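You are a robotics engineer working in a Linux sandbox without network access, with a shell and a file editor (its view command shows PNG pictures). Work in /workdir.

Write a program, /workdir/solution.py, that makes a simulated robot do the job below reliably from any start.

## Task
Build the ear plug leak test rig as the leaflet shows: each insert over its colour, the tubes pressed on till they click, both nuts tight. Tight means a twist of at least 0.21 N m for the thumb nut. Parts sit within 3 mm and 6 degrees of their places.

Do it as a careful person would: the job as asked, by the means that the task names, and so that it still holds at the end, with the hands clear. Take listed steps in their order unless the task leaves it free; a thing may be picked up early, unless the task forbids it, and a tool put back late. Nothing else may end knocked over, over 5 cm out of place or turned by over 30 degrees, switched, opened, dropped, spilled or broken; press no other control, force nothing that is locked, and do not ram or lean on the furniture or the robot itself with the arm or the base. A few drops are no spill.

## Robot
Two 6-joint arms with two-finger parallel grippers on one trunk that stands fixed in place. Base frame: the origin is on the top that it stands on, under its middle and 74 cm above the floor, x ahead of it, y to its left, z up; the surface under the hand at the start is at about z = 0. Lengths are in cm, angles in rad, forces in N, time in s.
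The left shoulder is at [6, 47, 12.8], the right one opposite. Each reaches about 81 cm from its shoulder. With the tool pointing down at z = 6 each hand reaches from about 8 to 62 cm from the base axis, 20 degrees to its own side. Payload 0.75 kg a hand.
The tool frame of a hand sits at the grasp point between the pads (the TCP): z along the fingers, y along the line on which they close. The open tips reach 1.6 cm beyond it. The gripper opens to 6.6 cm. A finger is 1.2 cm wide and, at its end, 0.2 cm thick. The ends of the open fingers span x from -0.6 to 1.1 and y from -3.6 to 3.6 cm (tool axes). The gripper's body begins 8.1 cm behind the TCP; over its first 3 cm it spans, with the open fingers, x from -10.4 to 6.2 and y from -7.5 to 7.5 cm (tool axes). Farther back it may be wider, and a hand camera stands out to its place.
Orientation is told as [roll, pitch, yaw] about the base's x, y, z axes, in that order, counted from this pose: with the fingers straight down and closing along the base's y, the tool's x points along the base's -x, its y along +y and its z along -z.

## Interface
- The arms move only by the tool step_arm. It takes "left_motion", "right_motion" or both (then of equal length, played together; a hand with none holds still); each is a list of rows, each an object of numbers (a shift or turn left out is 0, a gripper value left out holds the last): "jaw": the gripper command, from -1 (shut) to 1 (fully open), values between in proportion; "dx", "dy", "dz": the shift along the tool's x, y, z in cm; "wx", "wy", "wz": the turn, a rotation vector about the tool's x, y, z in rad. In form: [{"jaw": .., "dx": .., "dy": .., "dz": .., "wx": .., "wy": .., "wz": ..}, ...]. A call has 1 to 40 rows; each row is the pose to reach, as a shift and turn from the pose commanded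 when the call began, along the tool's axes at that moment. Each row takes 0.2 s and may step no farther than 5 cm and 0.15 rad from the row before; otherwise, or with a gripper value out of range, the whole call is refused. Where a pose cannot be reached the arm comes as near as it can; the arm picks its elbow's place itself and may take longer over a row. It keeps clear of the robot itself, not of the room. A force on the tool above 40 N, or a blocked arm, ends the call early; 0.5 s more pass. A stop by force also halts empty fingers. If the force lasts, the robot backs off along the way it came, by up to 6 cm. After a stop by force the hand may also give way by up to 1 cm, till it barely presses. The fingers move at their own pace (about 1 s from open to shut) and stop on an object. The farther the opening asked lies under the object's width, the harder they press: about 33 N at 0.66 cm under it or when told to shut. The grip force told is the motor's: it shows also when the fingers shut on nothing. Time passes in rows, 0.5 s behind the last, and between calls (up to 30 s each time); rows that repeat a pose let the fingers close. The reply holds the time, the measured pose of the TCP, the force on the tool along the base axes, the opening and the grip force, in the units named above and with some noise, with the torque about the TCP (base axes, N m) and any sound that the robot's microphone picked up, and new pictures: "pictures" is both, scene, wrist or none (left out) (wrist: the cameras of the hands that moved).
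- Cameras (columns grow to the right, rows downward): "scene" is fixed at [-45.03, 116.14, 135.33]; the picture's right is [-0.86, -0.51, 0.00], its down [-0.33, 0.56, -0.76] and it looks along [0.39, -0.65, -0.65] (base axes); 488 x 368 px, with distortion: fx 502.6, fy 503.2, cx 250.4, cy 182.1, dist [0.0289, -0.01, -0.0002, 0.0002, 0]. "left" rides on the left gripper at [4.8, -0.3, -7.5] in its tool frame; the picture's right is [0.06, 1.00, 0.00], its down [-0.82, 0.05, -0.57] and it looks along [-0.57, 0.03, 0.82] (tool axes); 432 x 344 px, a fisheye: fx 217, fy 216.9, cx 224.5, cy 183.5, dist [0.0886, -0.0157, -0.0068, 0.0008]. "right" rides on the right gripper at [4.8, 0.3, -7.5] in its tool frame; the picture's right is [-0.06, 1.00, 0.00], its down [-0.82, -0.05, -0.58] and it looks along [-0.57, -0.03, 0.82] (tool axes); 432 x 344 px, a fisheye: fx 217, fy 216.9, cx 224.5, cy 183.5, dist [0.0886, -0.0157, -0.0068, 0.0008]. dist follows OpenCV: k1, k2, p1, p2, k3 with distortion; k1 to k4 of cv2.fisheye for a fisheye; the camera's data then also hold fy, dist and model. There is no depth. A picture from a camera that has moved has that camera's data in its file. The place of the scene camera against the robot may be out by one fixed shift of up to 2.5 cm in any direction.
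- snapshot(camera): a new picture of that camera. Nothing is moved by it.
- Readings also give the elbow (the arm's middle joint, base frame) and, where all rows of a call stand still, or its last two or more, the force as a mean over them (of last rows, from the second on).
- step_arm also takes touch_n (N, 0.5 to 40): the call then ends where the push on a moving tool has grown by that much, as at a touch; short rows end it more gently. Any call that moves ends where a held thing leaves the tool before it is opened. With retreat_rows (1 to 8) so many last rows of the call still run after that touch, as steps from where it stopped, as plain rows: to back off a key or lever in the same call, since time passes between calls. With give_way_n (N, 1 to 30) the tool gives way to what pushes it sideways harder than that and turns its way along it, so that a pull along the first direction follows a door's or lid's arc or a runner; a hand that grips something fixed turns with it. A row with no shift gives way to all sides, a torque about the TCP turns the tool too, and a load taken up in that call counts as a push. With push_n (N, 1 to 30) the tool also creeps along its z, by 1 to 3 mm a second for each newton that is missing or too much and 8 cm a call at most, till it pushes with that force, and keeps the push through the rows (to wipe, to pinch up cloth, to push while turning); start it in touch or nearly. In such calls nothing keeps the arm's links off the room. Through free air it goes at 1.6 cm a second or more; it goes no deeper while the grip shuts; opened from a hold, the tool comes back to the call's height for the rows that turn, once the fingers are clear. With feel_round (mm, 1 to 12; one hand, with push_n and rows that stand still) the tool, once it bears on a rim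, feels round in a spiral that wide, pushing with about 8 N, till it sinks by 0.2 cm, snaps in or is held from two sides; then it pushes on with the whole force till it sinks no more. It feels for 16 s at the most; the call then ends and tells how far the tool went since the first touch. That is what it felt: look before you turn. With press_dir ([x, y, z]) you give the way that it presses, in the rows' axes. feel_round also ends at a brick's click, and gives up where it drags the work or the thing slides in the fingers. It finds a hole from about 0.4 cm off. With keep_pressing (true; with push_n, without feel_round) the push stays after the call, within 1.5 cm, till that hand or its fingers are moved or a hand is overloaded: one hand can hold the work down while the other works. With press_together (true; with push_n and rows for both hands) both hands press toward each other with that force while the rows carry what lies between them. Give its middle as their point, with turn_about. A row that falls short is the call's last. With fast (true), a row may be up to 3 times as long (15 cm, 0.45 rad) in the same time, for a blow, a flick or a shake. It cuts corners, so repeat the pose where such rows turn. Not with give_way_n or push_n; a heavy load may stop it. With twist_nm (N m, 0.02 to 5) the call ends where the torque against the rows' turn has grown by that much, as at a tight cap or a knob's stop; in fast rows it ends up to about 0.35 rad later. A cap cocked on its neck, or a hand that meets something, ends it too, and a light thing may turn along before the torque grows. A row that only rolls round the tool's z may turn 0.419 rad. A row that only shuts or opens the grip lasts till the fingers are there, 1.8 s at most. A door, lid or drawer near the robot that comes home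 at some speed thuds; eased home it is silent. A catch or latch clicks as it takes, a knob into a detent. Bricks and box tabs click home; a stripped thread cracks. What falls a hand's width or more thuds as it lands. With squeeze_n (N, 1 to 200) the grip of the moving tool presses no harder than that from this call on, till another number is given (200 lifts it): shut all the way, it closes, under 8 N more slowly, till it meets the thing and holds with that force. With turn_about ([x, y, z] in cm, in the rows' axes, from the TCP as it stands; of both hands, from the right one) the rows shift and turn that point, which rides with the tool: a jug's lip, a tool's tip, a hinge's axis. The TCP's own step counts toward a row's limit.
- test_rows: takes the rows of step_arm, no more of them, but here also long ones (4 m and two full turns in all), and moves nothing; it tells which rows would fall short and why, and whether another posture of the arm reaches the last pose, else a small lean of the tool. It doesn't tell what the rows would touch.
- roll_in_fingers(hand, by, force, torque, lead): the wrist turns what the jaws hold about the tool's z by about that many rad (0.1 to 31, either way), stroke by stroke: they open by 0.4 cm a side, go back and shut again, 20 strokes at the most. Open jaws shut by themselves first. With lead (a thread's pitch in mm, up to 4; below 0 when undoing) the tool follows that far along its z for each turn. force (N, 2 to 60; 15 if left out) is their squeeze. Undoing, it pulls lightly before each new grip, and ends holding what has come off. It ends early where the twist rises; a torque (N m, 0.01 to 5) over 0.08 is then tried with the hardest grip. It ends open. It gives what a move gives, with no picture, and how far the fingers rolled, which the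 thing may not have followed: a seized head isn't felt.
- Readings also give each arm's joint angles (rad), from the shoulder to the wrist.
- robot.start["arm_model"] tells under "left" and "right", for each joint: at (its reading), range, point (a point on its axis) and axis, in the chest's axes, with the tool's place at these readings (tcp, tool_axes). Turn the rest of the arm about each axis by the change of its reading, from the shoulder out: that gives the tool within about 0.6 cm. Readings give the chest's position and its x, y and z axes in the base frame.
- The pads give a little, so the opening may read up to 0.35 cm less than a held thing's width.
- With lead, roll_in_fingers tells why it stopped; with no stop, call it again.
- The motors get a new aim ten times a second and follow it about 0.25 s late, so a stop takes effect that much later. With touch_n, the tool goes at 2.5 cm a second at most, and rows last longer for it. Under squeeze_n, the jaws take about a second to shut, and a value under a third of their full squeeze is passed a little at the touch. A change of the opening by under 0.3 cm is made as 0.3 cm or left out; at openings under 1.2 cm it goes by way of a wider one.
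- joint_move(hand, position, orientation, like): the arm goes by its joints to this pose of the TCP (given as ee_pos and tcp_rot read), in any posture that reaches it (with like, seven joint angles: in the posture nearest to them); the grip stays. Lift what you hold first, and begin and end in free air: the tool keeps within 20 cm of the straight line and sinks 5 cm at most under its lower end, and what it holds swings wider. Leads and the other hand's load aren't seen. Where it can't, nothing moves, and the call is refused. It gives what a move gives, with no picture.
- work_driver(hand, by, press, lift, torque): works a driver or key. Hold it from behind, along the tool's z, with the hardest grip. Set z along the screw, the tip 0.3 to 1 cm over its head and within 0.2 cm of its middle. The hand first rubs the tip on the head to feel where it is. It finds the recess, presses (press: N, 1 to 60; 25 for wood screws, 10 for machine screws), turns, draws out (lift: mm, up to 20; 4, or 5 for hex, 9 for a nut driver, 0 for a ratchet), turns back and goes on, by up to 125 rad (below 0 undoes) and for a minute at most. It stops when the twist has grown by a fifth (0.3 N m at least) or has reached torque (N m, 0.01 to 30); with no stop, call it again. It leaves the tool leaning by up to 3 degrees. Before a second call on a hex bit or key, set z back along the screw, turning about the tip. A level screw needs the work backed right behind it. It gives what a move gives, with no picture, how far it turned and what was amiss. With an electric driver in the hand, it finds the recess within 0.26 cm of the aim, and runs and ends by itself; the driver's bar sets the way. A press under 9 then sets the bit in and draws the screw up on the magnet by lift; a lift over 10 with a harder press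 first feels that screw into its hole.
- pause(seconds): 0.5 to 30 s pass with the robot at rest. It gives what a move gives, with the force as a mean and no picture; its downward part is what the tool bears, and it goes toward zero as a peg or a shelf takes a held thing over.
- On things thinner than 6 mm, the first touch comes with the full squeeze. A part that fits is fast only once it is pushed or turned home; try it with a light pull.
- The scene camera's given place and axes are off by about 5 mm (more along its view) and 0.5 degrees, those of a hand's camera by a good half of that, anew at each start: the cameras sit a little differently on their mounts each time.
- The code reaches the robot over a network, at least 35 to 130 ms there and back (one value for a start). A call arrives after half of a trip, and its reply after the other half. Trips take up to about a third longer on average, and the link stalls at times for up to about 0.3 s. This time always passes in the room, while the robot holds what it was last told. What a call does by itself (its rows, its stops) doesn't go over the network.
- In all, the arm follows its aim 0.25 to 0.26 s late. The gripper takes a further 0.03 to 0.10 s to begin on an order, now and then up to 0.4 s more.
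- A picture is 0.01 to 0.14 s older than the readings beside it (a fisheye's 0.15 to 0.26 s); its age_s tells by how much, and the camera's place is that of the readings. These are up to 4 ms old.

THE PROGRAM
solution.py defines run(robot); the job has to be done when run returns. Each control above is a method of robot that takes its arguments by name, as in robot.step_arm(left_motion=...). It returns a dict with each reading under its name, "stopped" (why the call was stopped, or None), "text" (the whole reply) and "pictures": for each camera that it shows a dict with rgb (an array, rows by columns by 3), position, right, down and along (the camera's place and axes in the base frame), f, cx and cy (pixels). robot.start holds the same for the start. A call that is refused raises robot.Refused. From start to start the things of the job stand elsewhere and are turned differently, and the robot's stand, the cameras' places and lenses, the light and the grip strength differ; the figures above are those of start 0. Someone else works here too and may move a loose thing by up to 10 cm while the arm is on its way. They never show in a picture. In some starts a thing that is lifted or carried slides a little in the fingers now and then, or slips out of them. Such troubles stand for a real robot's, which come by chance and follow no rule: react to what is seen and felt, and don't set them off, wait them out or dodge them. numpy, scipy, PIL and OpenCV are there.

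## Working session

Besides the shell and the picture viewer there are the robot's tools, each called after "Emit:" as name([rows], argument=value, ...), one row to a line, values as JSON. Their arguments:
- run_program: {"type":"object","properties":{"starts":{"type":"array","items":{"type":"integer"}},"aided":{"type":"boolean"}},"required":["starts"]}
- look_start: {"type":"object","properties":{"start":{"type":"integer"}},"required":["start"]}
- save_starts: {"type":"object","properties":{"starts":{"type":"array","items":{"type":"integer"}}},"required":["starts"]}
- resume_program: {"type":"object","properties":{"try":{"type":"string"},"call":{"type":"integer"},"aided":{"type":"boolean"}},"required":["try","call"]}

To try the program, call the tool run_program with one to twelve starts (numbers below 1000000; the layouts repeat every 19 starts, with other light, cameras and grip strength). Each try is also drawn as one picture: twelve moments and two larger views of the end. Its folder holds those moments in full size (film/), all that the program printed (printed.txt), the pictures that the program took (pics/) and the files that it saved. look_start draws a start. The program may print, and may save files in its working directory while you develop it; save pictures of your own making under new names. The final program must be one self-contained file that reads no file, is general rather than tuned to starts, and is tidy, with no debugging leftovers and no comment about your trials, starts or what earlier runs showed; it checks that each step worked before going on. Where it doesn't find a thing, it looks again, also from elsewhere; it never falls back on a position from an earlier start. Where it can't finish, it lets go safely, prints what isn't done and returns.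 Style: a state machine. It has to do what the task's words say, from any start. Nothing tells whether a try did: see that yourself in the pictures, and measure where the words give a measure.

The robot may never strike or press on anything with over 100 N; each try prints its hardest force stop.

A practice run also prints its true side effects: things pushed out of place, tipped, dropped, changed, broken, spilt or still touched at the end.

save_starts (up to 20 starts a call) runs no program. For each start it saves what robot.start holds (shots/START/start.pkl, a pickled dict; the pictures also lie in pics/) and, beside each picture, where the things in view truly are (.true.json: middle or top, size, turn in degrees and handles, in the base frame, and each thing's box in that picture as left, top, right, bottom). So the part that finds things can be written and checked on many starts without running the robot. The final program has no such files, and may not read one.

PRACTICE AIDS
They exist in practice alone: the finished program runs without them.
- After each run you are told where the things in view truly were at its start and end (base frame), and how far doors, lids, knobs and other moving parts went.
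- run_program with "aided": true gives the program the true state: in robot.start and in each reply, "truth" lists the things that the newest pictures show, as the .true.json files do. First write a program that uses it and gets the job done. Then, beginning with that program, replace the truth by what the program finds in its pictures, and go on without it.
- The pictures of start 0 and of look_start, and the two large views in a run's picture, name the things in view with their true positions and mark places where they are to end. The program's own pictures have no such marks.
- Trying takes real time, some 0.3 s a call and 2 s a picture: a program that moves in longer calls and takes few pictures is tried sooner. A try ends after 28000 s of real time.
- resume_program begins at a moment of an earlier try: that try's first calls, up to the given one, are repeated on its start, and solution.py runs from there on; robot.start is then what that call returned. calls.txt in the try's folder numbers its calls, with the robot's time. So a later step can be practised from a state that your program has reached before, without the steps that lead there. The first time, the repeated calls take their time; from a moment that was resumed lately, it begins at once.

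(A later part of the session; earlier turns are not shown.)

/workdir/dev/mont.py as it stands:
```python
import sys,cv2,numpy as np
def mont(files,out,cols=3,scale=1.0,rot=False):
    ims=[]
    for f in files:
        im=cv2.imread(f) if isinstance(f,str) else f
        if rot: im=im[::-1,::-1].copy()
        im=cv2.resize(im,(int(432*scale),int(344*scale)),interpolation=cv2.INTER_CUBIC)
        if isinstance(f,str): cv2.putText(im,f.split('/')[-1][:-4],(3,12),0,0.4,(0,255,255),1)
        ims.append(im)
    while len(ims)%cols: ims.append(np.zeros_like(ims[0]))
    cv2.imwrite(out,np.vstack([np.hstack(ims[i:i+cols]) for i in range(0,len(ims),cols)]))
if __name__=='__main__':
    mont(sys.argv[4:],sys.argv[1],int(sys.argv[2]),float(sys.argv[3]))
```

View /workdir/dev/m.png

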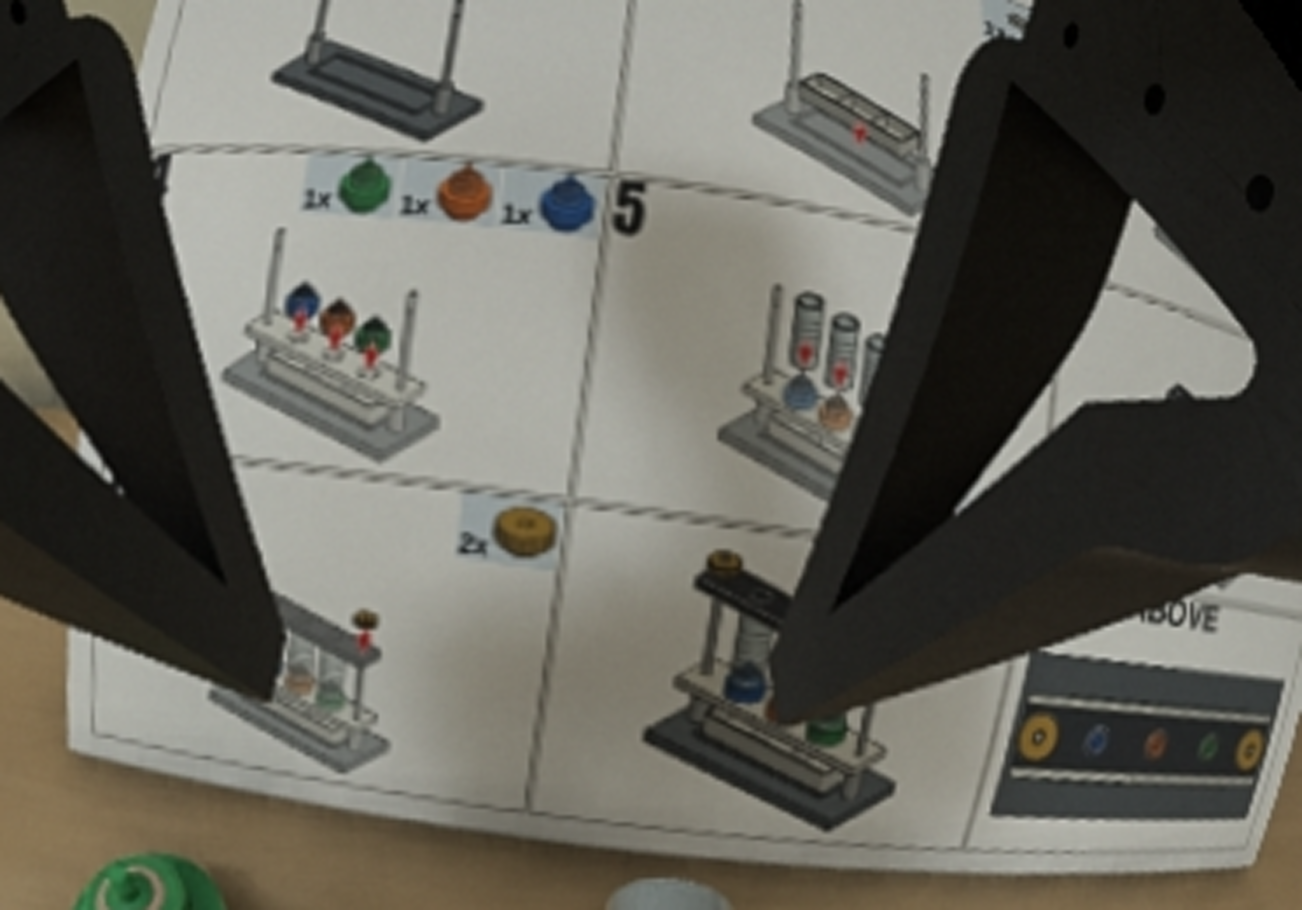

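```bash
cd /workdir; cat > dev/kin0.py <<'EOF'
import pickle,numpy as np
from scipy.spatial.transform import Rotation as Rot
np.set_printoptions(precision=3,suppress=True,linewidth=160)
def fk(m,q,chest):
    R=np.eye(3);t=np.zeros(3)
    for i in range(7):
        a=np.array(m['axis'][i]);
        if not a.any(): continue
        a=a/np.linalg.norm(a);p=np.array(m['point'][i])
        Ri=Rot.from_rotvec(a*(q[i]-m['at'][i])).as_matrix()
        t=t+R@(p-Ri@p);R=R@Ri
    return R@np.array(m['tcp'])+t+chest,R@np.array(m['tool_axes']).T
if __name__=='__main__':
    log=pickle.load(open('runs/002_start15/log.pkl','rb'))
    st=log[0][2]
    for n,k,r in log:
        if 'left_ee_pos' in r:
            p,R=fk(st['arm_model']['left'],r['left_joint angles'],np.array([0,0,12.8]))
            print(p-r['left_ee_pos'],Rot.from_matrix(R@np.diag([-1,1,-1])).as_euler('xyz')-r['left_tcp_rot'],r['left_joint angles'],r.get("left joints allow a turn about the tool's z of"))
    print(log[2][2]['text'])
    for h in('left','right'):
        m=st['arm_model'][h]
        p,R=fk(m,np.zeros(7),np.zeros(3));print(h,p,R)
        # zero-pose points
        for j in (3,4,5,6):
            mm=dict(m);mm['tcp']=m['point'][j];print(j,fk(mm,np.zeros(7),np.zeros(3))[0])
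        print(m['axis'])
    print(log[3][2]['truth'][-1] if isinstance(log[3][2]['truth'],list) else log[3][2]['truth'])
EOF
python3 dev/kin0.py
```

```text
[0.029 0.02  0.03 ] [-0.001 -0.001 -0.   ] [0.97, 0.679, 0.0, 0.574, 0.0, 1.904, 0.969] None
[-0.034 -0.008  0.062] [-0.001 -0.001 -0.002] [0.525, -0.03, 0.0, 1.302, 0.009, 1.868, 0.527] [3.491, -2.443]
[ 0.003 -0.012 -0.025] [ 0.     0.001 -0.001] [0.853, 0.66, 0.0, 0.229, -0.276, 1.974, 0.714] [3.665, -2.269]
[ 0.012 -0.011  0.01 ] [-0.001  0.001  0.001] [0.836, 0.475, 0.0, 0.951, -0.251, 1.513, 0.815] [3.84, -2.094]
[0.02  0.036 0.018] [-0.001 -0.001  0.002] [0.897, 0.759, 0.0, 0.232, -0.279, 1.885, 0.78] [3.84, -2.269]
[0.001 0.02  0.009] [-0.     0.001  0.001] [0.883, 0.618, 0.0, 0.852, -0.265, 1.471, 0.874] [3.84, -2.094]
[-0.065 -0.069 -0.003] [0.001 0.002 0.   ] [0.929, 0.864, 0.0, 0.253, -0.278, 1.798, 0.838] [3.84, -2.094]
[ 0.005 -0.004 -0.034] [-0.  0. -0.] [0.918, 0.74, 0.0, 0.789, -0.272, 1.412, 0.927] [3.84, -2.094]
[ 0.053 -0.009 -0.025] [ 0. -0. -0.] [0.693, 0.358, 0.0, 1.127, 0.07, 1.74, 0.698] [3.665, -2.269]
[ 0.001 -0.057 -0.003] [-0.002  0.    -0.001] [0.709, 0.332, 0.0, 1.368, 0.4, 1.895, 0.745] [3.665, -2.269]
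[-0.004 -0.019 -0.002] [ 0.001 -0.001 -0.001] [0.271, 0.115, 0.0, 2.035, 0.166, 1.58, 0.211] [3.142, -2.793]
time: 5.2
left_ee_pos: [43.61, 11.55, 33.12]
left_tcp_rot: [-0.03, -0.365, 0.013]
left_force: [-0.3, 0.1, 0.4]
left_torque: [-0.13, -0.08, -0.05]
left_gripper_width: 6.61
left_grasp_force: 0.0
left_joint angles: [0.853, 0.66, 0.0, 0.229, -0.276, 1.974, 0.714]
left_elbow: [21.2, 29.61, 32.91]
left hand out of reach, approached as far as the arm can: row 8 (row 8: the arm is stretched; short by 2.9 cm and 0.052 rad)
right_ee_pos: [30.85, -28.27, 33.25]
right_tcp_rot: [-0.005, 0.005, 0.001]
right_force: [0.1, 0.6, -0.3]
right_torque: [-0.07, 0.05, 0.0]
right_gripper_width: 6.61
right_grasp_force: 0.1
right_joint angles: [0.646, -0.098, 0.0, 1.328, 0.0, 1.918, 0.644]
right_elbow: [8.39, -45.18, 43.2]
left joints allow a turn about the tool's z of: [3.665, -2.269]
chest position: [-0.0, -0.0, 12.81]
chest axes: [[1.0, 0.0, 0.0], [0.0, 1.0, 0.0], [0.0, 0.0, 1.0]]
left [11.949 46.997 79.975] [[ 1.     0.001 -0.001]
 [-0.001  1.     0.   ]
 [ 0.001 -0.     1.   ]]
3 [28.009 70.358 69.829]
4 [17.308 54.785 63.278]
5 [11.953 46.999 60.003]
6 [11.957 46.996 70.474]
[[0.0, 0.0, -1.0], [0.8253, 0.5648, 0.0], [0.0, 0.0, 0.0], [0.8253, 0.5648, 0.0], [-0.5366, 0.784, -0.3121], [0.8252, 0.5648, 0.0001], [0.0092, -0.0136, 0.9999]]
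right [ 11.969 -47.002  79.971] [[ 1.    -0.001 -0.001]
 [ 0.001  1.     0.   ]
 [ 0.001  0.     1.   ]]
3 [ 34.526 -63.904  70.247]
4 [ 19.489 -52.633  63.409]
5 [ 11.966 -46.998  60.   ]
6 [ 11.969 -47.001  70.471]
[[0.0, 0.0, 1.0], [-0.6024, 0.7982, 0.0], [0.0, 0.0, 0.0], [-0.6024, 0.7982, 0.0], [0.7527, 0.5681, 0.3328], [-0.6019, 0.7986, -0.0019], [-0.0065, -0.0073, -1.0]]
{'name': 'leak rig leaflet', 'centre': [60.4, -4.0, 13.3], 'size': [42.0, 19.3, 26.5], 'yaw': -90.0, 'tilt': 0, 'foot_top_z': [0.0, 26.5]}
```

View /workdir/runs/002_start15/film.png

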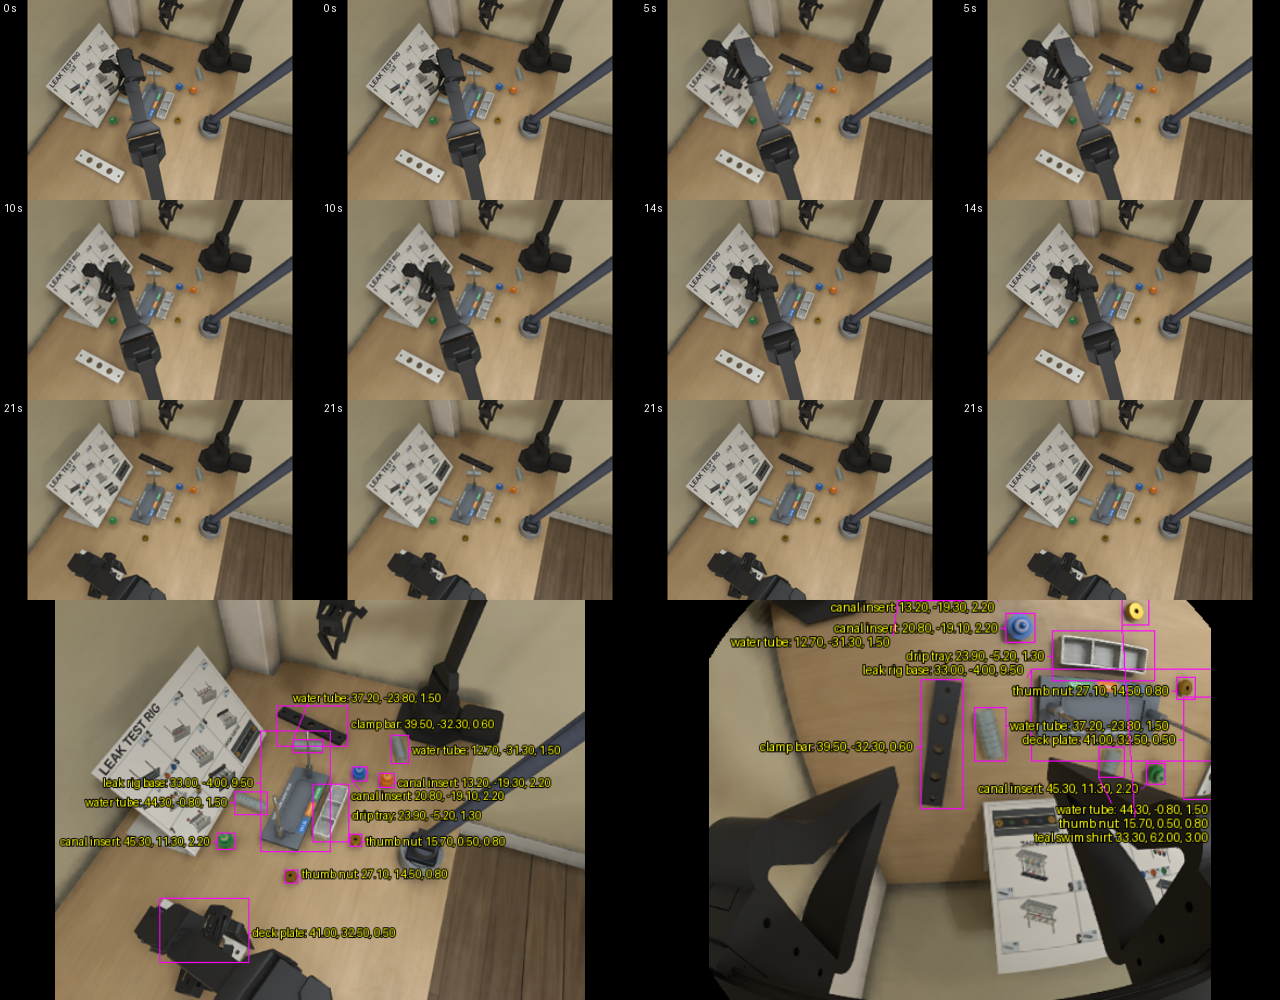

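```bash
cd /workdir; cat > dev/lib1.py <<'EOF'
import numpy as np, pickle, os, time, cv2
from scipy.spatial.transform import Rotation as Rot
np.set_printoptions(precision=3,suppress=True,linewidth=170)
DOWN=np.diag([-1.,1.,-1.])
def rot(v): return cv2.Rodrigues(np.asarray(v,float))[0]
def rotvec(R): return Rot.from_matrix(R).as_rotvec()
def rx(a): return rot([a,0,0])
def ry(a): return rot([0,a,0])
def rz(a): return rot([0,0,a])
def T(R=np.eye(3),p=(0,0,0)):
    M=np.eye(4);M[:3,:3]=R;M[:3,3]=p;return M
def inv(M): return T(M[:3,:3].T,-M[:3,:3].T@M[:3,3])
def unit(v): v=np.asarray(v,float);return v/np.linalg.norm(v)
def rpy2R(r): return Rot.from_euler('xyz',r).as_matrix()@DOWN
SIDE={'left':1,'right':-1}
UP=np.hypot(30,5.96);BEND=np.arctan2(5.96,30);FORE=30.;HAND=19.97
LO=np.array([-3.05,-1.81,0.035,-3.05,-1.83,-3.05]);HI=np.array([3.05,1.22,3.1,3.05,2.199,3.05])
def shoulder(h): return np.array([6,47*SIDE[h],12.8])
def fk(h,q):
    s=-SIDE[h]
    R=rz(s*q[0])@ry(q[1]);p=shoulder(h)+R@[5.96,0,30]
    R=R@ry(q[2]);p=p+R@[0,0,FORE]
    R=R@rz(s*q[3])@ry(q[4])@rz(s*q[5])
    return T(R,p+R@[0,0,HAND])
def ik(h,M,margin=0.03):
    s=-SIDE[h];w=M[:3,3]-HAND*M[:3,2]-shoulder(h)
    a=np.arctan2(w[1],w[0]);r=np.hypot(w[0],w[1]);d=np.hypot(r,w[2])
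    c=(d*d-UP*UP-FORE*FORE)/(2*UP*FORE)
    if abs(c)>0.992: return None
    e=np.arccos(c);q1=np.arctan2(r,w[2])-np.arctan2(FORE*np.sin(e),UP+FORE*c)-BEND;q2=e+BEND
    W=(rz(a)@ry(q1+q2)).T@M[:3,:3]
    q=np.array([s*a,q1,q2,s*np.arctan2(W[1,2],W[0,2]),np.arccos(np.clip(W[2,2],-1,1)),s*np.arctan2(W[2,1],-W[2,0])])
    return q if np.all(q>LO+margin) and np.all(q<HI-margin) else None
def tool(p,yaw=0,pitch=0,roll=0): return T(rz(yaw)@ry(-pitch)@rx(roll)@DOWN,p)
def campose(pic):
    R=np.array([pic['right'],pic['down'],pic['along']]).T
    u,_,v=np.linalg.svd(R);return T(u@v,pic['position'])
class Bot:
    def __init__(s,robot):
        s.r=robot; s.last=dict(robot.start); s.log=[('start',{},robot.start)]
        s.cmd={h:s.pose(h) for h in SIDE}; s.tags=[]
    def call(s,name,**k):
        r=getattr(s.r,name)(**k); s.log.append((name,k,r))
        s.last={**s.last,**r}
        return r
    def pose(s,h): return T(rpy2R(s.last[h+'_tcp_rot']),s.last[h+'_ee_pos'])
    def rows(s,h,poses,jaw=None):
        C=inv(s.cmd[h]);rows=[]
        for P in poses:
            D=C@P
            row=dict(zip(('dx','dy','dz','wx','wy','wz'),map(float,np.r_[D[:3,3],rotvec(D[:3,:3])])))
            if jaw is not None: row['jaw']=float(jaw)
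            rows.append(row)
        return rows
    def play(s,h,poses,jaw=None,quiet=False,**k):
        pics=k.pop('pictures',None)
        for i in range(0,len(poses),20):
            ch=poses[i:i+20];kk=dict(k)
            if pics and i+20>=len(poses): kk['pictures']=pics
            r=s.call('step_arm',**{h+'_motion':s.rows(h,ch,jaw)},**kk)
            s.cmd[h]=ch[-1]
            if r['stopped']: break
        M=s.pose(h);P=s.cmd[h]
        extra=[l for l in r['text'].split('\n') if not l.startswith(('time','left_','right_','chest','left joints','right joints'))]
        if not quiet: print(len(s.log)-1,h,'cmd',P[:3,3].round(2),'err',(M-P)[:3,3].round(2),np.degrees(rotvec(M[:3,:3]@P[:3,:3].T)).round(2),'F',r[h+'_force'],'w',r[h+'_gripper_width'],r[h+'_grasp_force'],'t',r['time'],r['stopped'],extra)
        if r['stopped'] or 'out of reach' in r['text']: s.cmd[h]=M
        return r
    def line(s,h,P,jaw=None,v=3.,w=0.12,hold=2,**k):
        C=s.cmd[h];d=P[:3,3]-C[:3,3];rv=rotvec(C[:3,:3].T@P[:3,:3])
        n=int(max(1,np.ceil(np.linalg.norm(d)/v),np.ceil(np.linalg.norm(rv)/w)))
        return s.play(h,[T(C[:3,:3]@rot(rv*i/n),C[:3,3]+d*i/n) for i in list(range(1,n+1))+[n]*hold],jaw,**k)
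    def joint(s,h,P,jaw=None,hold=2,**k):
        q0=ik(h,s.cmd[h],0);q1=ik(h,P)
        if q1 is None or q0 is None: print('unreachable',h,P[:3,3],q0,q1);return None
        fine=[fk(h,q0+(q1-q0)*f) for f in np.linspace(0,1,21)]
        n=int(np.ceil(20*max(max(np.linalg.norm((b-a)[:3,3])/3.5,np.linalg.norm(rotvec(a[:3,:3].T@b[:3,:3]))/0.13) for a,b in zip(fine,fine[1:]))))+1
        return s.play(h,[fk(h,q0+(q1-q0)*i/n) for i in list(range(1,n+1))+[n]*hold],jaw,**k)
    def shift(s,h,d,**k): return s.line(h,T(p=d)@s.cmd[h],**k)
    def jaw(s,h,j,n=6,**k): return s.play(h,[s.cmd[h]]*n,j,**k)
    def save(s): pickle.dump(s.log,open('log.pkl','wb'))
CAM={h:None for h in SIDE}
def camin(h):
    s=SIDE[h];R=np.array([[.058*s,.998,0],[-.821,.047*s,-.569],[-.568,.034*s,.822]]).T
    u,_,v=np.linalg.svd(R);return T(u@v,[4.8,-.3*s,-7.5])
def view(h,target,dist,yaw,pitch,up=0.45):
    M=tool([0,0,0],yaw,pitch);C=M@camin(h)
    d=C[:3,:3]@[0,-np.sin(up),np.cos(up)]
    return T(p=np.array(target)-dist*d-C[:3,3])@M
EOF
cat > dev/x1.py <<'EOF'
def plan():
    L,R='left','right';S=[]
    S+=[(L,tool([30,22,24],-0.3))]
    for yaw,pt,d in ((-0.8,-0.1,10),(-0.8,0.5,9),(-0.8,0.9,9),(0.2,0.3,12)):
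        S+=[(L,view(L,[27.1,14.5,0.8],d,yaw,pt,0.55))]
    S+=[(L,tool([30,28,20],0))]
    S+=[(L,view(L,[41,32.5,1],22,1.45,-0.05,0.55)),(L,view(L,[41,32.5,1],18,1.45-3.14,0.5,0.55)),(L,view(L,[41,32.5,1],16,-0.12,0.2,0.5))]
    S+=[(L,tool([28,26,24],-1.2))]
    S+=[(L,view(L,[33,5,17],11,-1.57,0.7,0.3)),(L,view(L,[33,5,6],14,-1.57,0.7,0.3)),(L,view(L,[33,-2,2],26,-1.57,0.1,0.4))]
    S+=[(L,tool([28,32,24],-1.2))]
    S+=[(R,tool([25,-25,26],0))]
    S+=[(R,view(R,[33,-4,1],32,0,-0.1,0.4)),(R,view(R,[33,-4,8],22,0,0.6,0.45)),(R,view(R,[33,-4,10],19,0,0.9,0.45))]
    S+=[(R,view(R,[23.9,-5.2,2],15,0,-0.1,0.55)),(R,view(R,[23.9,-5.2,2],13,0,0.5,0.55))]
    S+=[(R,tool([22,-25,20],0.8))]
    for yaw,pt,d in ((0.8,-0.05,14),(0.8,0.5,10),(0.8,1.0,9)):
        S+=[(R,view(R,[20.8,-19.1,2.2],d,yaw,pt,0.55))]
    S+=[(R,tool([30,-30,18],0.2))]
    for yaw,pt,d in ((0.2,-0.05,12),(0.2,0.5,10),(1.77,0.5,12),(1.77,0.9,11)):
        S+=[(R,view(R,[37.2,-23.8,1.5],d,yaw,pt,0.55))]
    S+=[(R,view(R,[39.5,-32.3,1],18,1.35,-0.05,0.55)),(R,view(R,[39.5,-32.3,1],16,1.35,0.5,0.55))]
    S+=[(R,tool([40,-25,32],0.2,0.3))]
    for y,x,z in ((-18,60,20),(-18,55,11),(-6,60,20)):
        S+=[(R,view(R,[x,y,z],17,0.3,0.75,0.4))]
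    return S
def run(robot):
    b=Bot(robot)
    for h,P in plan(): b.joint(h,P,hold=4,pictures='wrist')
    b.save()
EOF
cat dev/lib1.py dev/x1.py > solution.py; python3 -c "
from solution import *
import pickle
for n,k,r in pickle.load(open('runs/002_start15/log.pkl','rb'))[:4]:
  for h in SIDE:
    q=np.delete(r[h+'_joint angles'],2);M=fk(h,q);print(M[:3,3]-r[h+'_ee_pos'],rotvec(M[:3,:3].T@rpy2R(r[h+'_tcp_rot'])),ik(h,M)-q if ik(h,M) is not None else None)
for h,P in plan(): print(h,P[:3,3],ik(h,P))
"
```

```text
[0.028 0.019 0.03 ] [-0.001  0.    -0.001] [ 0.  0. -0.  0.  0. -0.]
[-0.002 -0.026  0.057] [ 0.    -0.001 -0.001] [-0. -0.  0.  0. -0. -0.]
[-0.033 -0.01   0.067] [-0.001  0.    -0.003] [ 0.  0. -0.  0.  0.  0.]
[-0.004  0.004  0.047] [-0.    -0.002  0.001] [-0. -0. -0.  0.  0. -0.]
[-0.    -0.012 -0.029] [-0.    -0.002 -0.002] None
[0.017 0.018 0.047] [ 0.001 -0.     0.001] [-0. -0.  0.  0. -0. -0.]
[ 0.012 -0.013  0.008] [-0.001 -0.002 -0.   ] [ 0. -0.  0.  0. -0.  0.]
[0.017 0.018 0.047] [ 0.001 -0.     0.001] [-0. -0.  0.  0. -0. -0.]
left [30. 22. 24.] [ 0.806 -0.043  1.582 -0.     1.602  0.506]
left [30.405 11.473  2.848] [0.961 0.461 1.606 0.017 1.173 0.154]
left [29.425 12.487  4.167] [ 1.026  0.136  2.165 -0.304  0.366  0.484]
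left [28.343 13.601  5.094] [ 1.094  0.071  2.473 -2.441  0.36   2.66 ]
left [29.625 15.271  6.304] [ 1.074  0.201  1.918 -0.352  0.963  1.468]
left [30. 28. 20.] [ 0.67  -0.17   1.854 -0.     1.457  0.67 ]
left [41.304 36.798 15.269] [0.254 0.051 1.763 0.051 1.321 1.692]
left [41.43  34.141 12.015] [ 0.091  0.116  1.88   0.537  1.214 -1.808]
left [42.4   32.525  9.863] [ 0.407  0.076  1.936 -0.07   0.938  0.323]
left [28. 26. 24.] [ 0.762 -0.182  1.734 -0.     1.59  -0.438]
left [33.101  5.781 20.253] [ 0.808  0.132  1.647  0.599  0.909 -1.028]
left [33.045  8.313 10.861] [ 0.762  0.187  1.909  0.815  0.694 -1.359]
left [32.975  0.283 19.815] [ 1.028  0.654  0.691  0.052  1.71  -0.532]
left [28. 32. 24.] [ 0.598 -0.306  1.851 -0.     1.596 -0.602]
right [ 25. -25.  26.] [ 0.858 -0.223  1.707  0.     1.657  0.858]
right [33.673 -3.902 24.88 ] None
right [26.119 -4.089 20.54 ] [ 1.368  0.278  1.393 -0.599  1.374  1.459]
right [25.33  -4.118 18.467] [ 1.485  0.294  1.578 -0.937  1.32   1.76 ]
right [28.598 -5.443  9.043] [1.036 0.486 1.342 0.088 1.365 1.016]
right [24.855 -5.45   8.766] [ 1.351  0.335  1.68  -0.559  1.08   1.608]
right [ 22. -25.  20.] [ 0.942 -0.282  1.963  0.     1.46   0.142]
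right [ 24.004 -16.154   8.469] [1.036 0.131 1.901 0.013 1.158 0.231]
right [ 22.755 -17.463   6.417] [ 1.152 -0.133  2.407 -0.411  0.426  0.69 ]
right [ 21.739 -18.514   6.624] [ 1.33  -0.137  2.751 -2.266  0.587  2.664]
right [ 30. -30.  18.] [ 0.616 -0.199  1.952  0.     1.389  0.416]
right [ 41.52  -23.184   5.769] [0.582 0.376 1.636 0.02  1.176 0.374]
right [ 39.738 -23.553   5.717] [ 0.724  0.106  2.14  -0.514  0.51   0.927]
right [ 37.156 -22.297   7.416] [ 0.434  0.18   1.965  0.604  0.964 -1.68 ]
right [ 37.477 -23.869   6.949] [ 0.222  0.271  2.064  1.062  1.112 -2.205]
right [ 40.673 -28.131  11.269] [ 0.517  0.2    1.704 -0.039  1.272 -0.821]
right [ 39.596 -32.964  10.315] [ 0.148 -0.004  2.097  0.586  0.942 -1.528]
right [ 40. -25.  32.] [ 0.636  0.01   1.279 -0.125  1.579  0.418]
right [ 55.009 -19.637  27.603] [ 0.575  0.241  1.273 -0.237  0.911  0.351]
right [ 50.009 -19.637  18.603] [ 0.645  0.138  1.719 -0.417  0.606  0.607]
right [55.009 -7.637 27.603] [ 0.776  0.58   0.735 -0.348  1.158  0.505]
```

```bash
cd /workdir; python3 - <<'EOF'
s=open('dev/x1.py').read()
s=s.replace("(-0.8,0.5,9),(-0.8,0.9,9),(0.2,0.3,12)","(-0.8,0.5,9),(-1.7,0.5,10),(-1.7,0.9,10),(-1.7,0.3,14)")
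s=s.replace("(0.8,0.5,10),(0.8,1.0,9)","(0.8,0.5,10),(1.7,0.5,11),(1.7,0.95,11),(1.7,0.5,16)")
s=s.replace("view(L,[33,5,17],11,","view(L,[33,5,17],13,").replace("view(L,[33,5,6],14,","view(L,[33,5,6],16,").replace("view(L,[33,-2,2],26,-1.57,0.1,0.4)","tool([33,12,24],-1.57,0.4)),(L,tool([31,5,24],-1.57,0.1)")
s=s.replace("view(R,[33,-4,1],32,0,-0.1,0.4)","tool([31,-4.5,23],0,0)")
open('dev/x1.py','w').write(s)
EOF
cat dev/lib1.py dev/x1.py > solution.py; python3 -c "
from solution import *
for h,P in plan():
  q=ik(h,P)
  if q is None or q[4]<0.45: print(h,P[:3,3],q)
"
```

```text
left [29.425 12.487  4.167] [ 1.026  0.136  2.165 -0.304  0.366  0.484]
right [ 22.755 -17.463   6.417] [ 1.152 -0.133  2.407 -0.411  0.426  0.69 ]
```

Emit:
run_program(starts=[15], aided=true)

```text
start 15: the program ran to its end; ended at 124 s after 41 calls; force stops 0; side effects: none; picture: runs/003_start15/film.png
truly, at the start (base frame, cm): leak rig base middle [33.0, -4.0, 9.5], turned -90.0 degrees; drip tray middle [23.9, -5.2, 1.3], turned -91.0 degrees; deck plate middle [41.0, 32.5, 0.5], turned -7.0 degrees; canal insert middle [20.8, -19.1, 2.2], turned 16.0 degrees; canal insert middle [13.2, -19.3, 2.2], turned 19.0 degrees; canal insert middle [45.3, 11.3, 2.2], turned -154.0 degrees; clamp bar middle [39.5, -32.3, 0.6], turned -13.0 degrees; water tube middle [12.7, -31.3, 1.5], turned -153.0 degrees; water tube middle [37.2, -23.8, 1.5], turned -77.0 degrees; water tube middle [44.3, -0.8, 1.5], turned -95.0 degrees; thumb nut middle [27.1, 14.5, 0.8], turned -55.0 degrees; thumb nut middle [15.7, 0.5, 0.8], turned -35.0 degrees; leak rig leaflet middle [60.4, -4.0, 13.3], turned -90.0 degrees
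truly, at the end (base frame, cm): leak rig base middle [33.0, -4.0, 9.5], turned -90.0 degrees; drip tray middle [23.9, -5.2, 1.3], turned -91.0 degrees; deck plate middle [41.0, 32.5, 0.5], turned -7.0 degrees; canal insert middle [20.8, -19.1, 2.2], turned 16.0 degrees; canal insert middle [13.2, -19.3, 2.2], turned 19.0 degrees; canal insert middle [45.3, 11.3, 2.2], turned -154.0 degrees; clamp bar middle [39.5, -32.3, 0.6], turned -13.0 degrees; water tube middle [12.7, -31.3, 1.5], turned -153.0 degrees; water tube middle [37.0, -23.9, 1.5], turned -76.0 degrees; water tube middle [44.3, -0.8, 1.5], turned -95.0 degrees; thumb nut middle [34.2, 15.4, 0.8], turned -55.0 degrees; thumb nut middle [15.7, 0.5, 0.8], turned -35.0 degrees; leak rig leaflet middle [60.4, -4.0, 13.3], turned -90.0 degrees; teal swim shirt middle [33.3, 62.0, 3.0], its own corners (two of the hem, then the upper outer ends) [[25.6, 64.1, 0.2], [32.2, 59.1, 0.5], [32.1, 53.4, 0.1], [27.8, 70.9, 0.1]], the middle of its top edge [43.1, 59.5, 0.9], 18% lying open
 61.9 None []
21 right cmd [25.33 -4.12 18.47] err [ 0.08  0.03 -0.62] [-0.75  0.05 -0.31] F [-0.4, 4.7, 1.3] w 6.61 0.0 t 64.0 None []
22 right cmd [28.6  -5.44  9.04] err [-0.04 -0.06  0.09] [-0.28 -0.46  0.26] F [-3.6, -7.2, -1.9] w 6.61 0.1 t 67.4 None []
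23 right cmd [24.85 -5.45  8.77] err [ 0.23 -0.13 -1.08] [-1.66  0.16 -0.33] F [0.6, 7.8, -0.3] w 6.61 0.1 t 70.2 None []
24 right cmd [ 22. -25.  20.] err [ 0.16  0.39 -0.23] [-0.32 -0.09  0.06] F [3.3, 4.4, 0.6] w 6.61 0.0 t 73.6 None []
25 right cmd [ 24.   -16.15   8.47] err [ 0.01 -0.34  0.12] [-0.52 -0.21 -0.2 ] F [-2.4, -4.7, 0.3] w 6.61 0.0 t 76.1 None []
26 right cmd [ 22.75 -17.46   6.42] err [ 0.19 -0.14 -0.46] [-0.96  0.09 -0.38] F [2.4, 5.6, -0.1] w 6.61 0.1 t 78.7 None []
27 right cmd [ 20.8  -17.07   7.27] err [-0.12 -0.2  -0.24] [-0.64  0.02  0.17] F [-2.1, -0.9, -1.8] w 6.61 0.0 t 82.0 None []
28 right cmd [ 21.11 -19.46   7.64] err [0.13 0.16 0.34] [ 0.04 -0.7   0.11] F [0.5, 1.5, 2.6] w 6.61 0.1 t 84.6 None []
29 right cmd [ 21.12 -19.69  11.52] err [-0.28 -0.28 -0.65] [-0.86  0.86 -0.11] F [-0.2, -0.7, -3.5] w 6.61 0.0 t 87.4 None []
30 right cmd [ 30. -30.  18.] err [-0.23 -0.08 -0.07] [ 0.27 -0.18  0.23] F [-2.8, -1.9, -1.9] w 6.61 0.0 t 91.8 None []
31 right cmd [ 41.52 -23.18   5.77] err [-0.38 -0.21  0.04] [-0.39 -0.08  0.08] F [-4.7, -3.1, 1.0] w 6.61 0.0 t 94.5 None []
32 right cmd [ 39.74 -23.55   5.72] err [ 0.04 -0.09 -0.66] [-0.65  0.92 -0.19] F [4.7, 3.7, -1.5] w 6.61 0.1 t 97.3 None []
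34 right cmd [ 37.16 -22.3    7.42] err [-0.16  0.05  0.05] [-0.11 -0.02  0.23] F [-5.0, -1.9, 0.1] w 6.61 0.0 t 102.6 None []
35 right cmd [ 37.48 -23.87   6.95] err [0.22 0.1  0.4 ] [ 0.13 -0.88 -0.03] F [0.9, 0.5, 1.3] w 6.61 0.1 t 105.0 None []
36 right cmd [ 40.67 -28.13  11.27] err [-0.16 -0.14 -1.07] [-0.63  1.37 -0.18] F [-0.3, -0.6, -3.1] w 6.61 0.1 t 108.7 None []
37 right cmd [ 39.6  -32.96  10.32] err [-0.01  0.11 -0.46] [-0.08  1.21  0.28] F [5.5, 1.5, -0.6] w 6.61 0.1 t 111.3 None []
38 right cmd [ 40. -25.  32.] err [ 0.07  0.02 -0.7 ] [-0.49  1.01  0.15] F [-1.9, -1.8, -4.2] w 6.61 0.1 t 115.4 None []
39 right cmd [ 55.01 -19.64  27.6 ] err [-0.28 -0.06 -0.  ] [-0.06  0.46  0.08] F [-4.8, -1.1, 0.0] w 6.61 0.1 t 118.2 None []
40 right cmd [ 50.01 -19.64  18.6 ] err [ 0.38 -0.07 -1.1 ] [-0.81  1.19 -0.5 ] F [5.8, 4.2, 0.7] w 6.61 0.1 t 120.6 None []
41 right cmd [55.01 -7.64 27.6 ] err [ 0.07 -0.25 -0.15] [-0.28  0.33 -0.38] F [-9.5, -7.9, -5.9] w 6.61 0.1 t 123.5 None []
```

```bash
cd /workdir; python3 dev/mont.py dev/m.png 4 1 $(ls runs/003_start15/pics/*left.png | tail -n +2);  python3 dev/mont.py dev/m2.png 4 1 $(ls runs/003_start15/pics/*right.png | tail -n +3)
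```

```text
(no output)
```

View /workdir/dev/m.png

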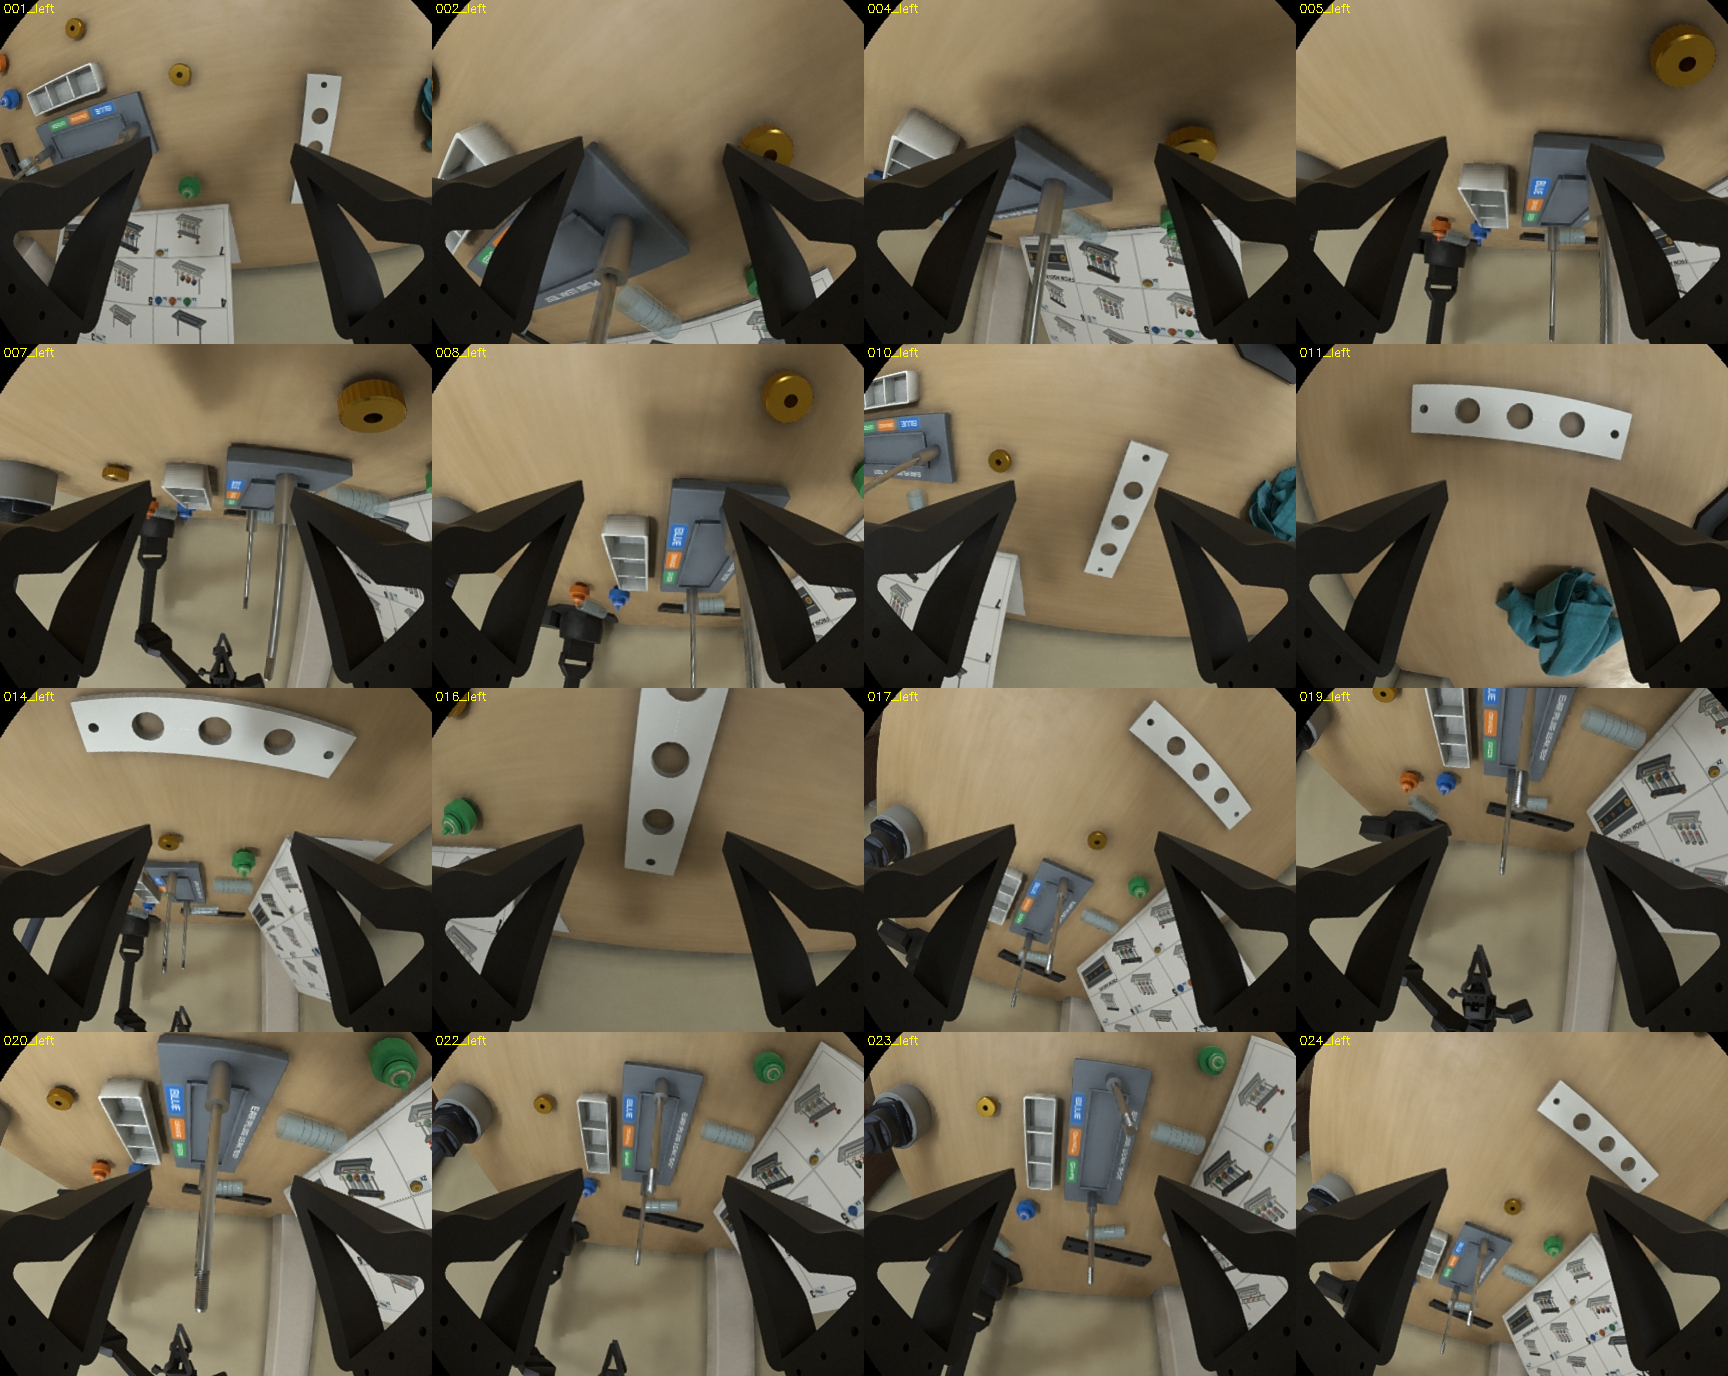

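View /workdir/dev/m2.png

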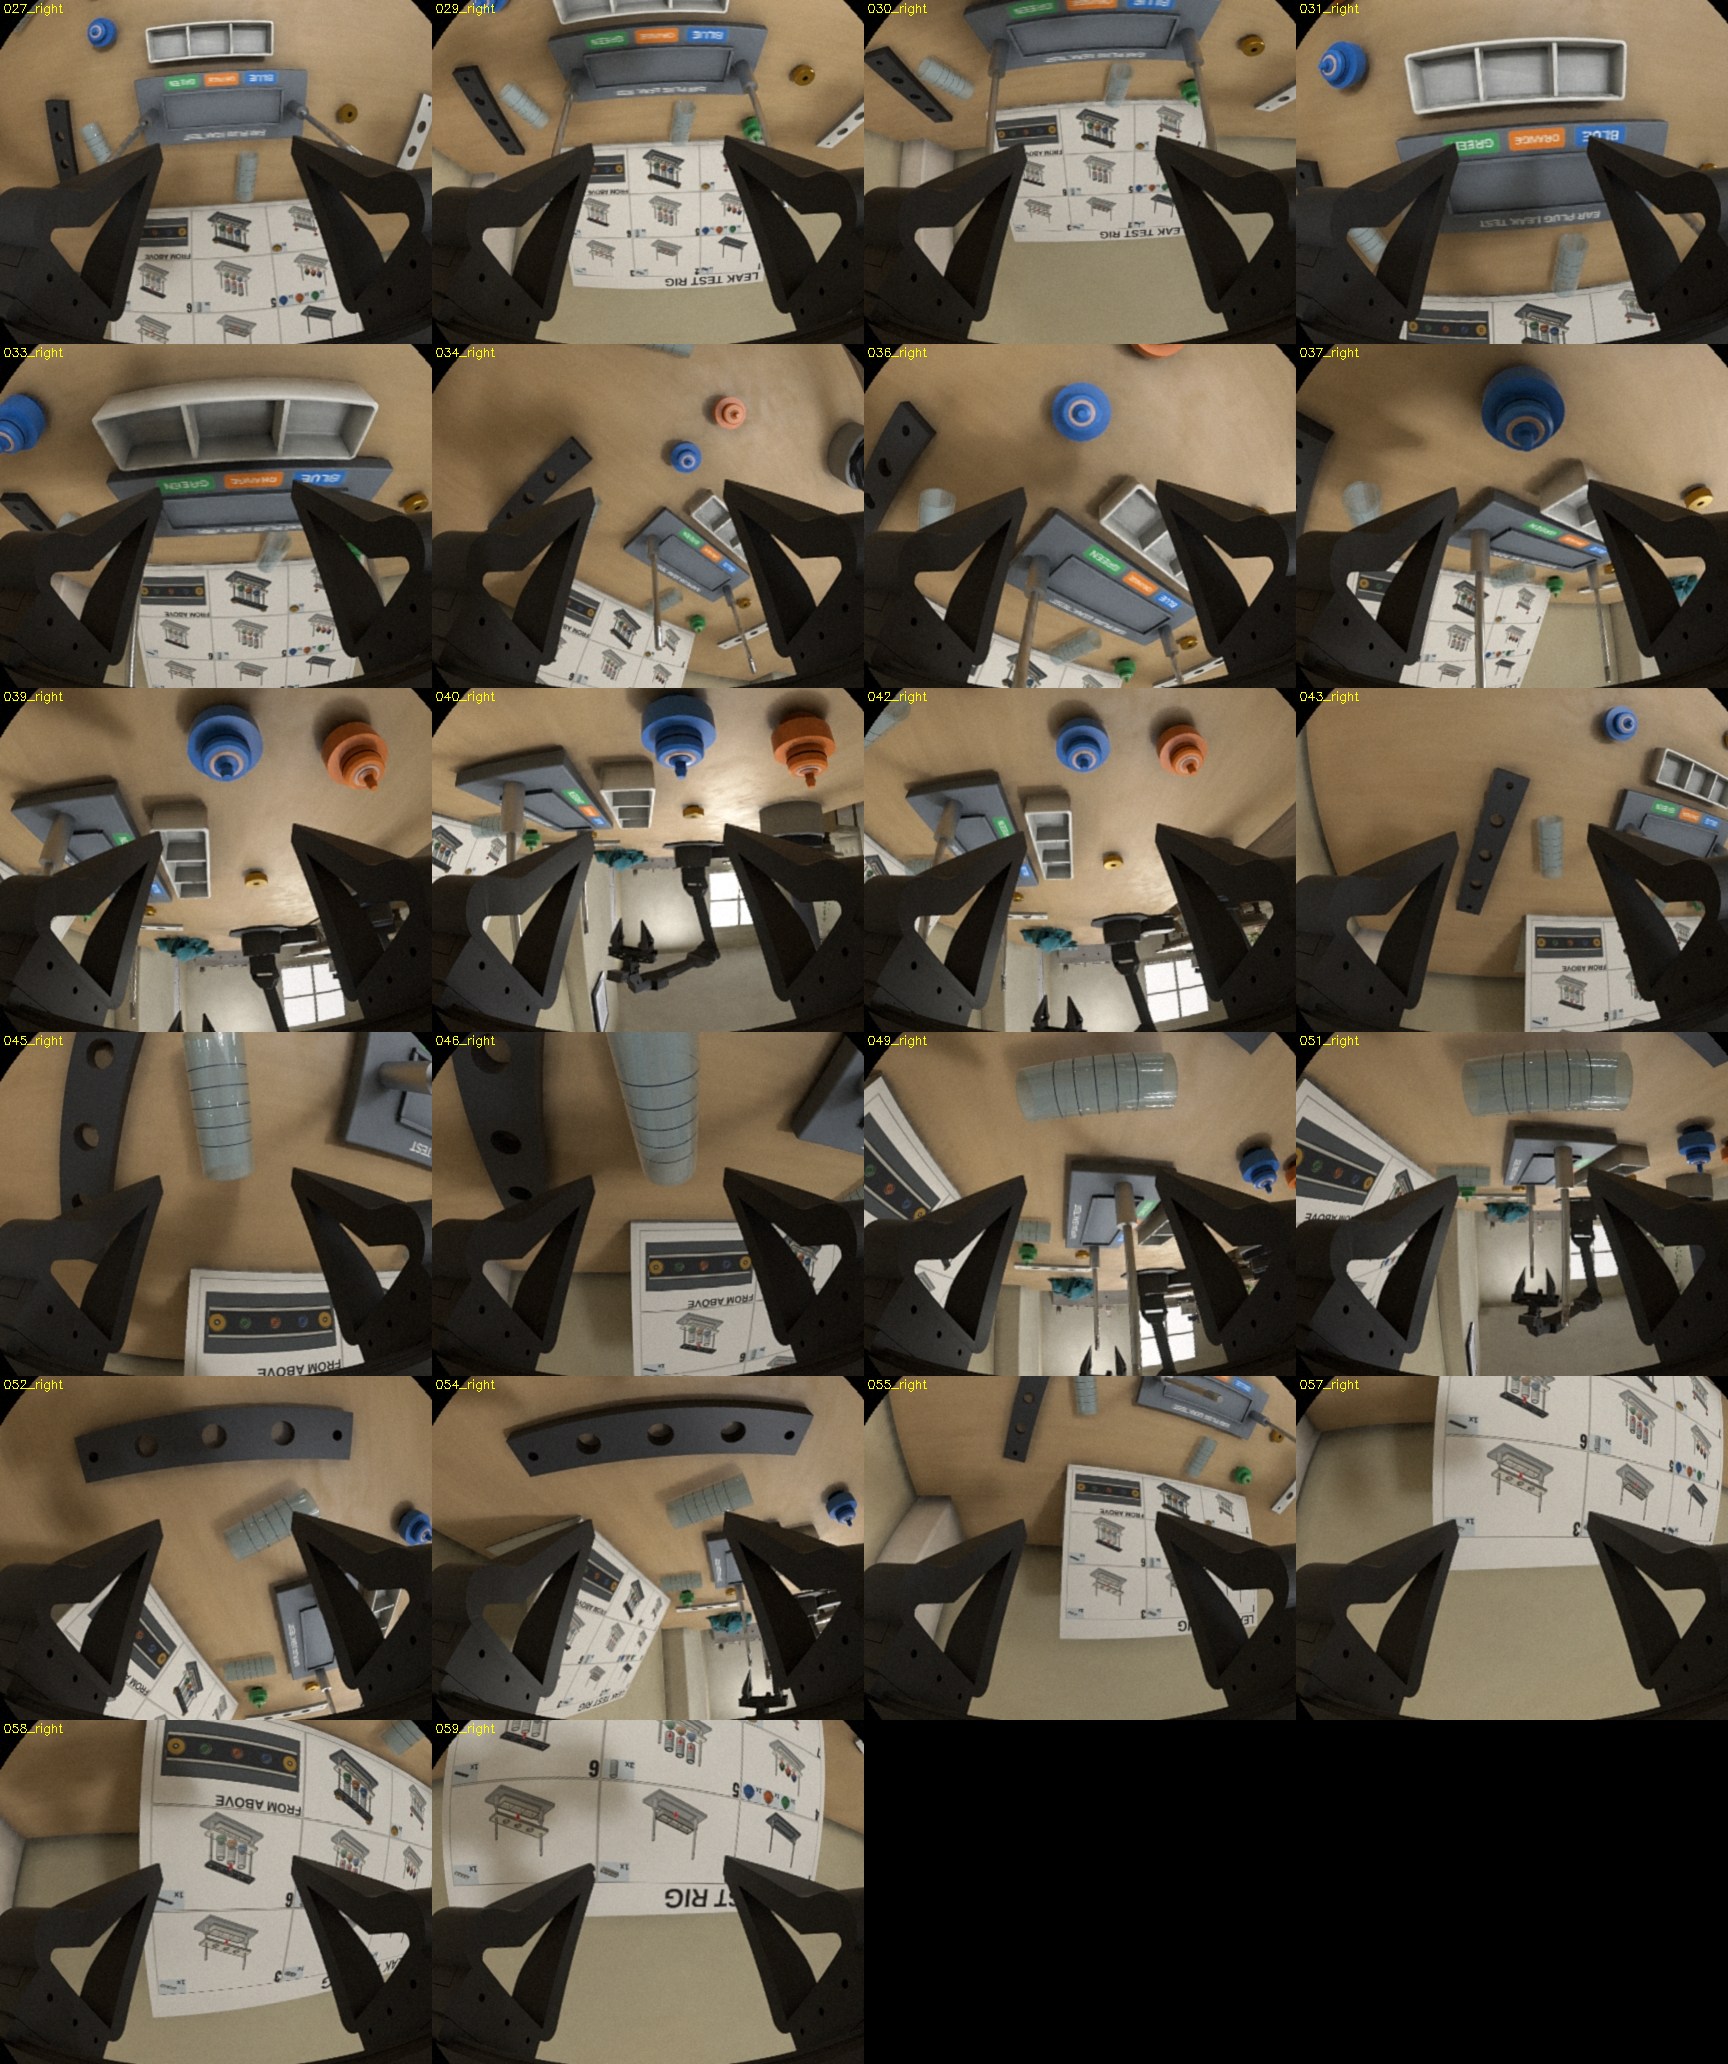

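```bash
cd /workdir; cat > dev/crop.py <<'EOF'
import sys,cv2,numpy as np
def crops(specs,out,size=500,cols=3):
    ims=[]
    for f,x,y,w in specs:
        im=cv2.imread(f) if isinstance(f,str) else f
        k=size/w
        M=np.array([[k,0,size/2-k*x],[0,k,size/2-k*y]])
        c=cv2.warpAffine(im,M,(size,size),flags=cv2.INTER_CUBIC)
        if isinstance(f,str): cv2.putText(c,f.split('/')[-1][:-4],(3,12),0,0.4,(0,255,255),1)
        ims.append(c)
    while len(ims)%cols: ims.append(np.zeros_like(ims[0]))
    cv2.imwrite(out,np.vstack([np.hstack(ims[i:i+cols]) for i in range(0,len(ims),cols)]))
EOF
python3 -c "
import sys;sys.path.insert(0,'dev')
from crop import *
d='runs/003_start15/pics/'
crops([(d+'040_right.png',305,60,200),(d+'051_right.png',250,60,200),(d+'020_left.png',205,240,110),(d+'020_left.png',210,70,150),(d+'007_left.png',370,65,100),(d+'058_right.png',240,100,170)],'dev/m.png')
"
```

```text
(no output)
```

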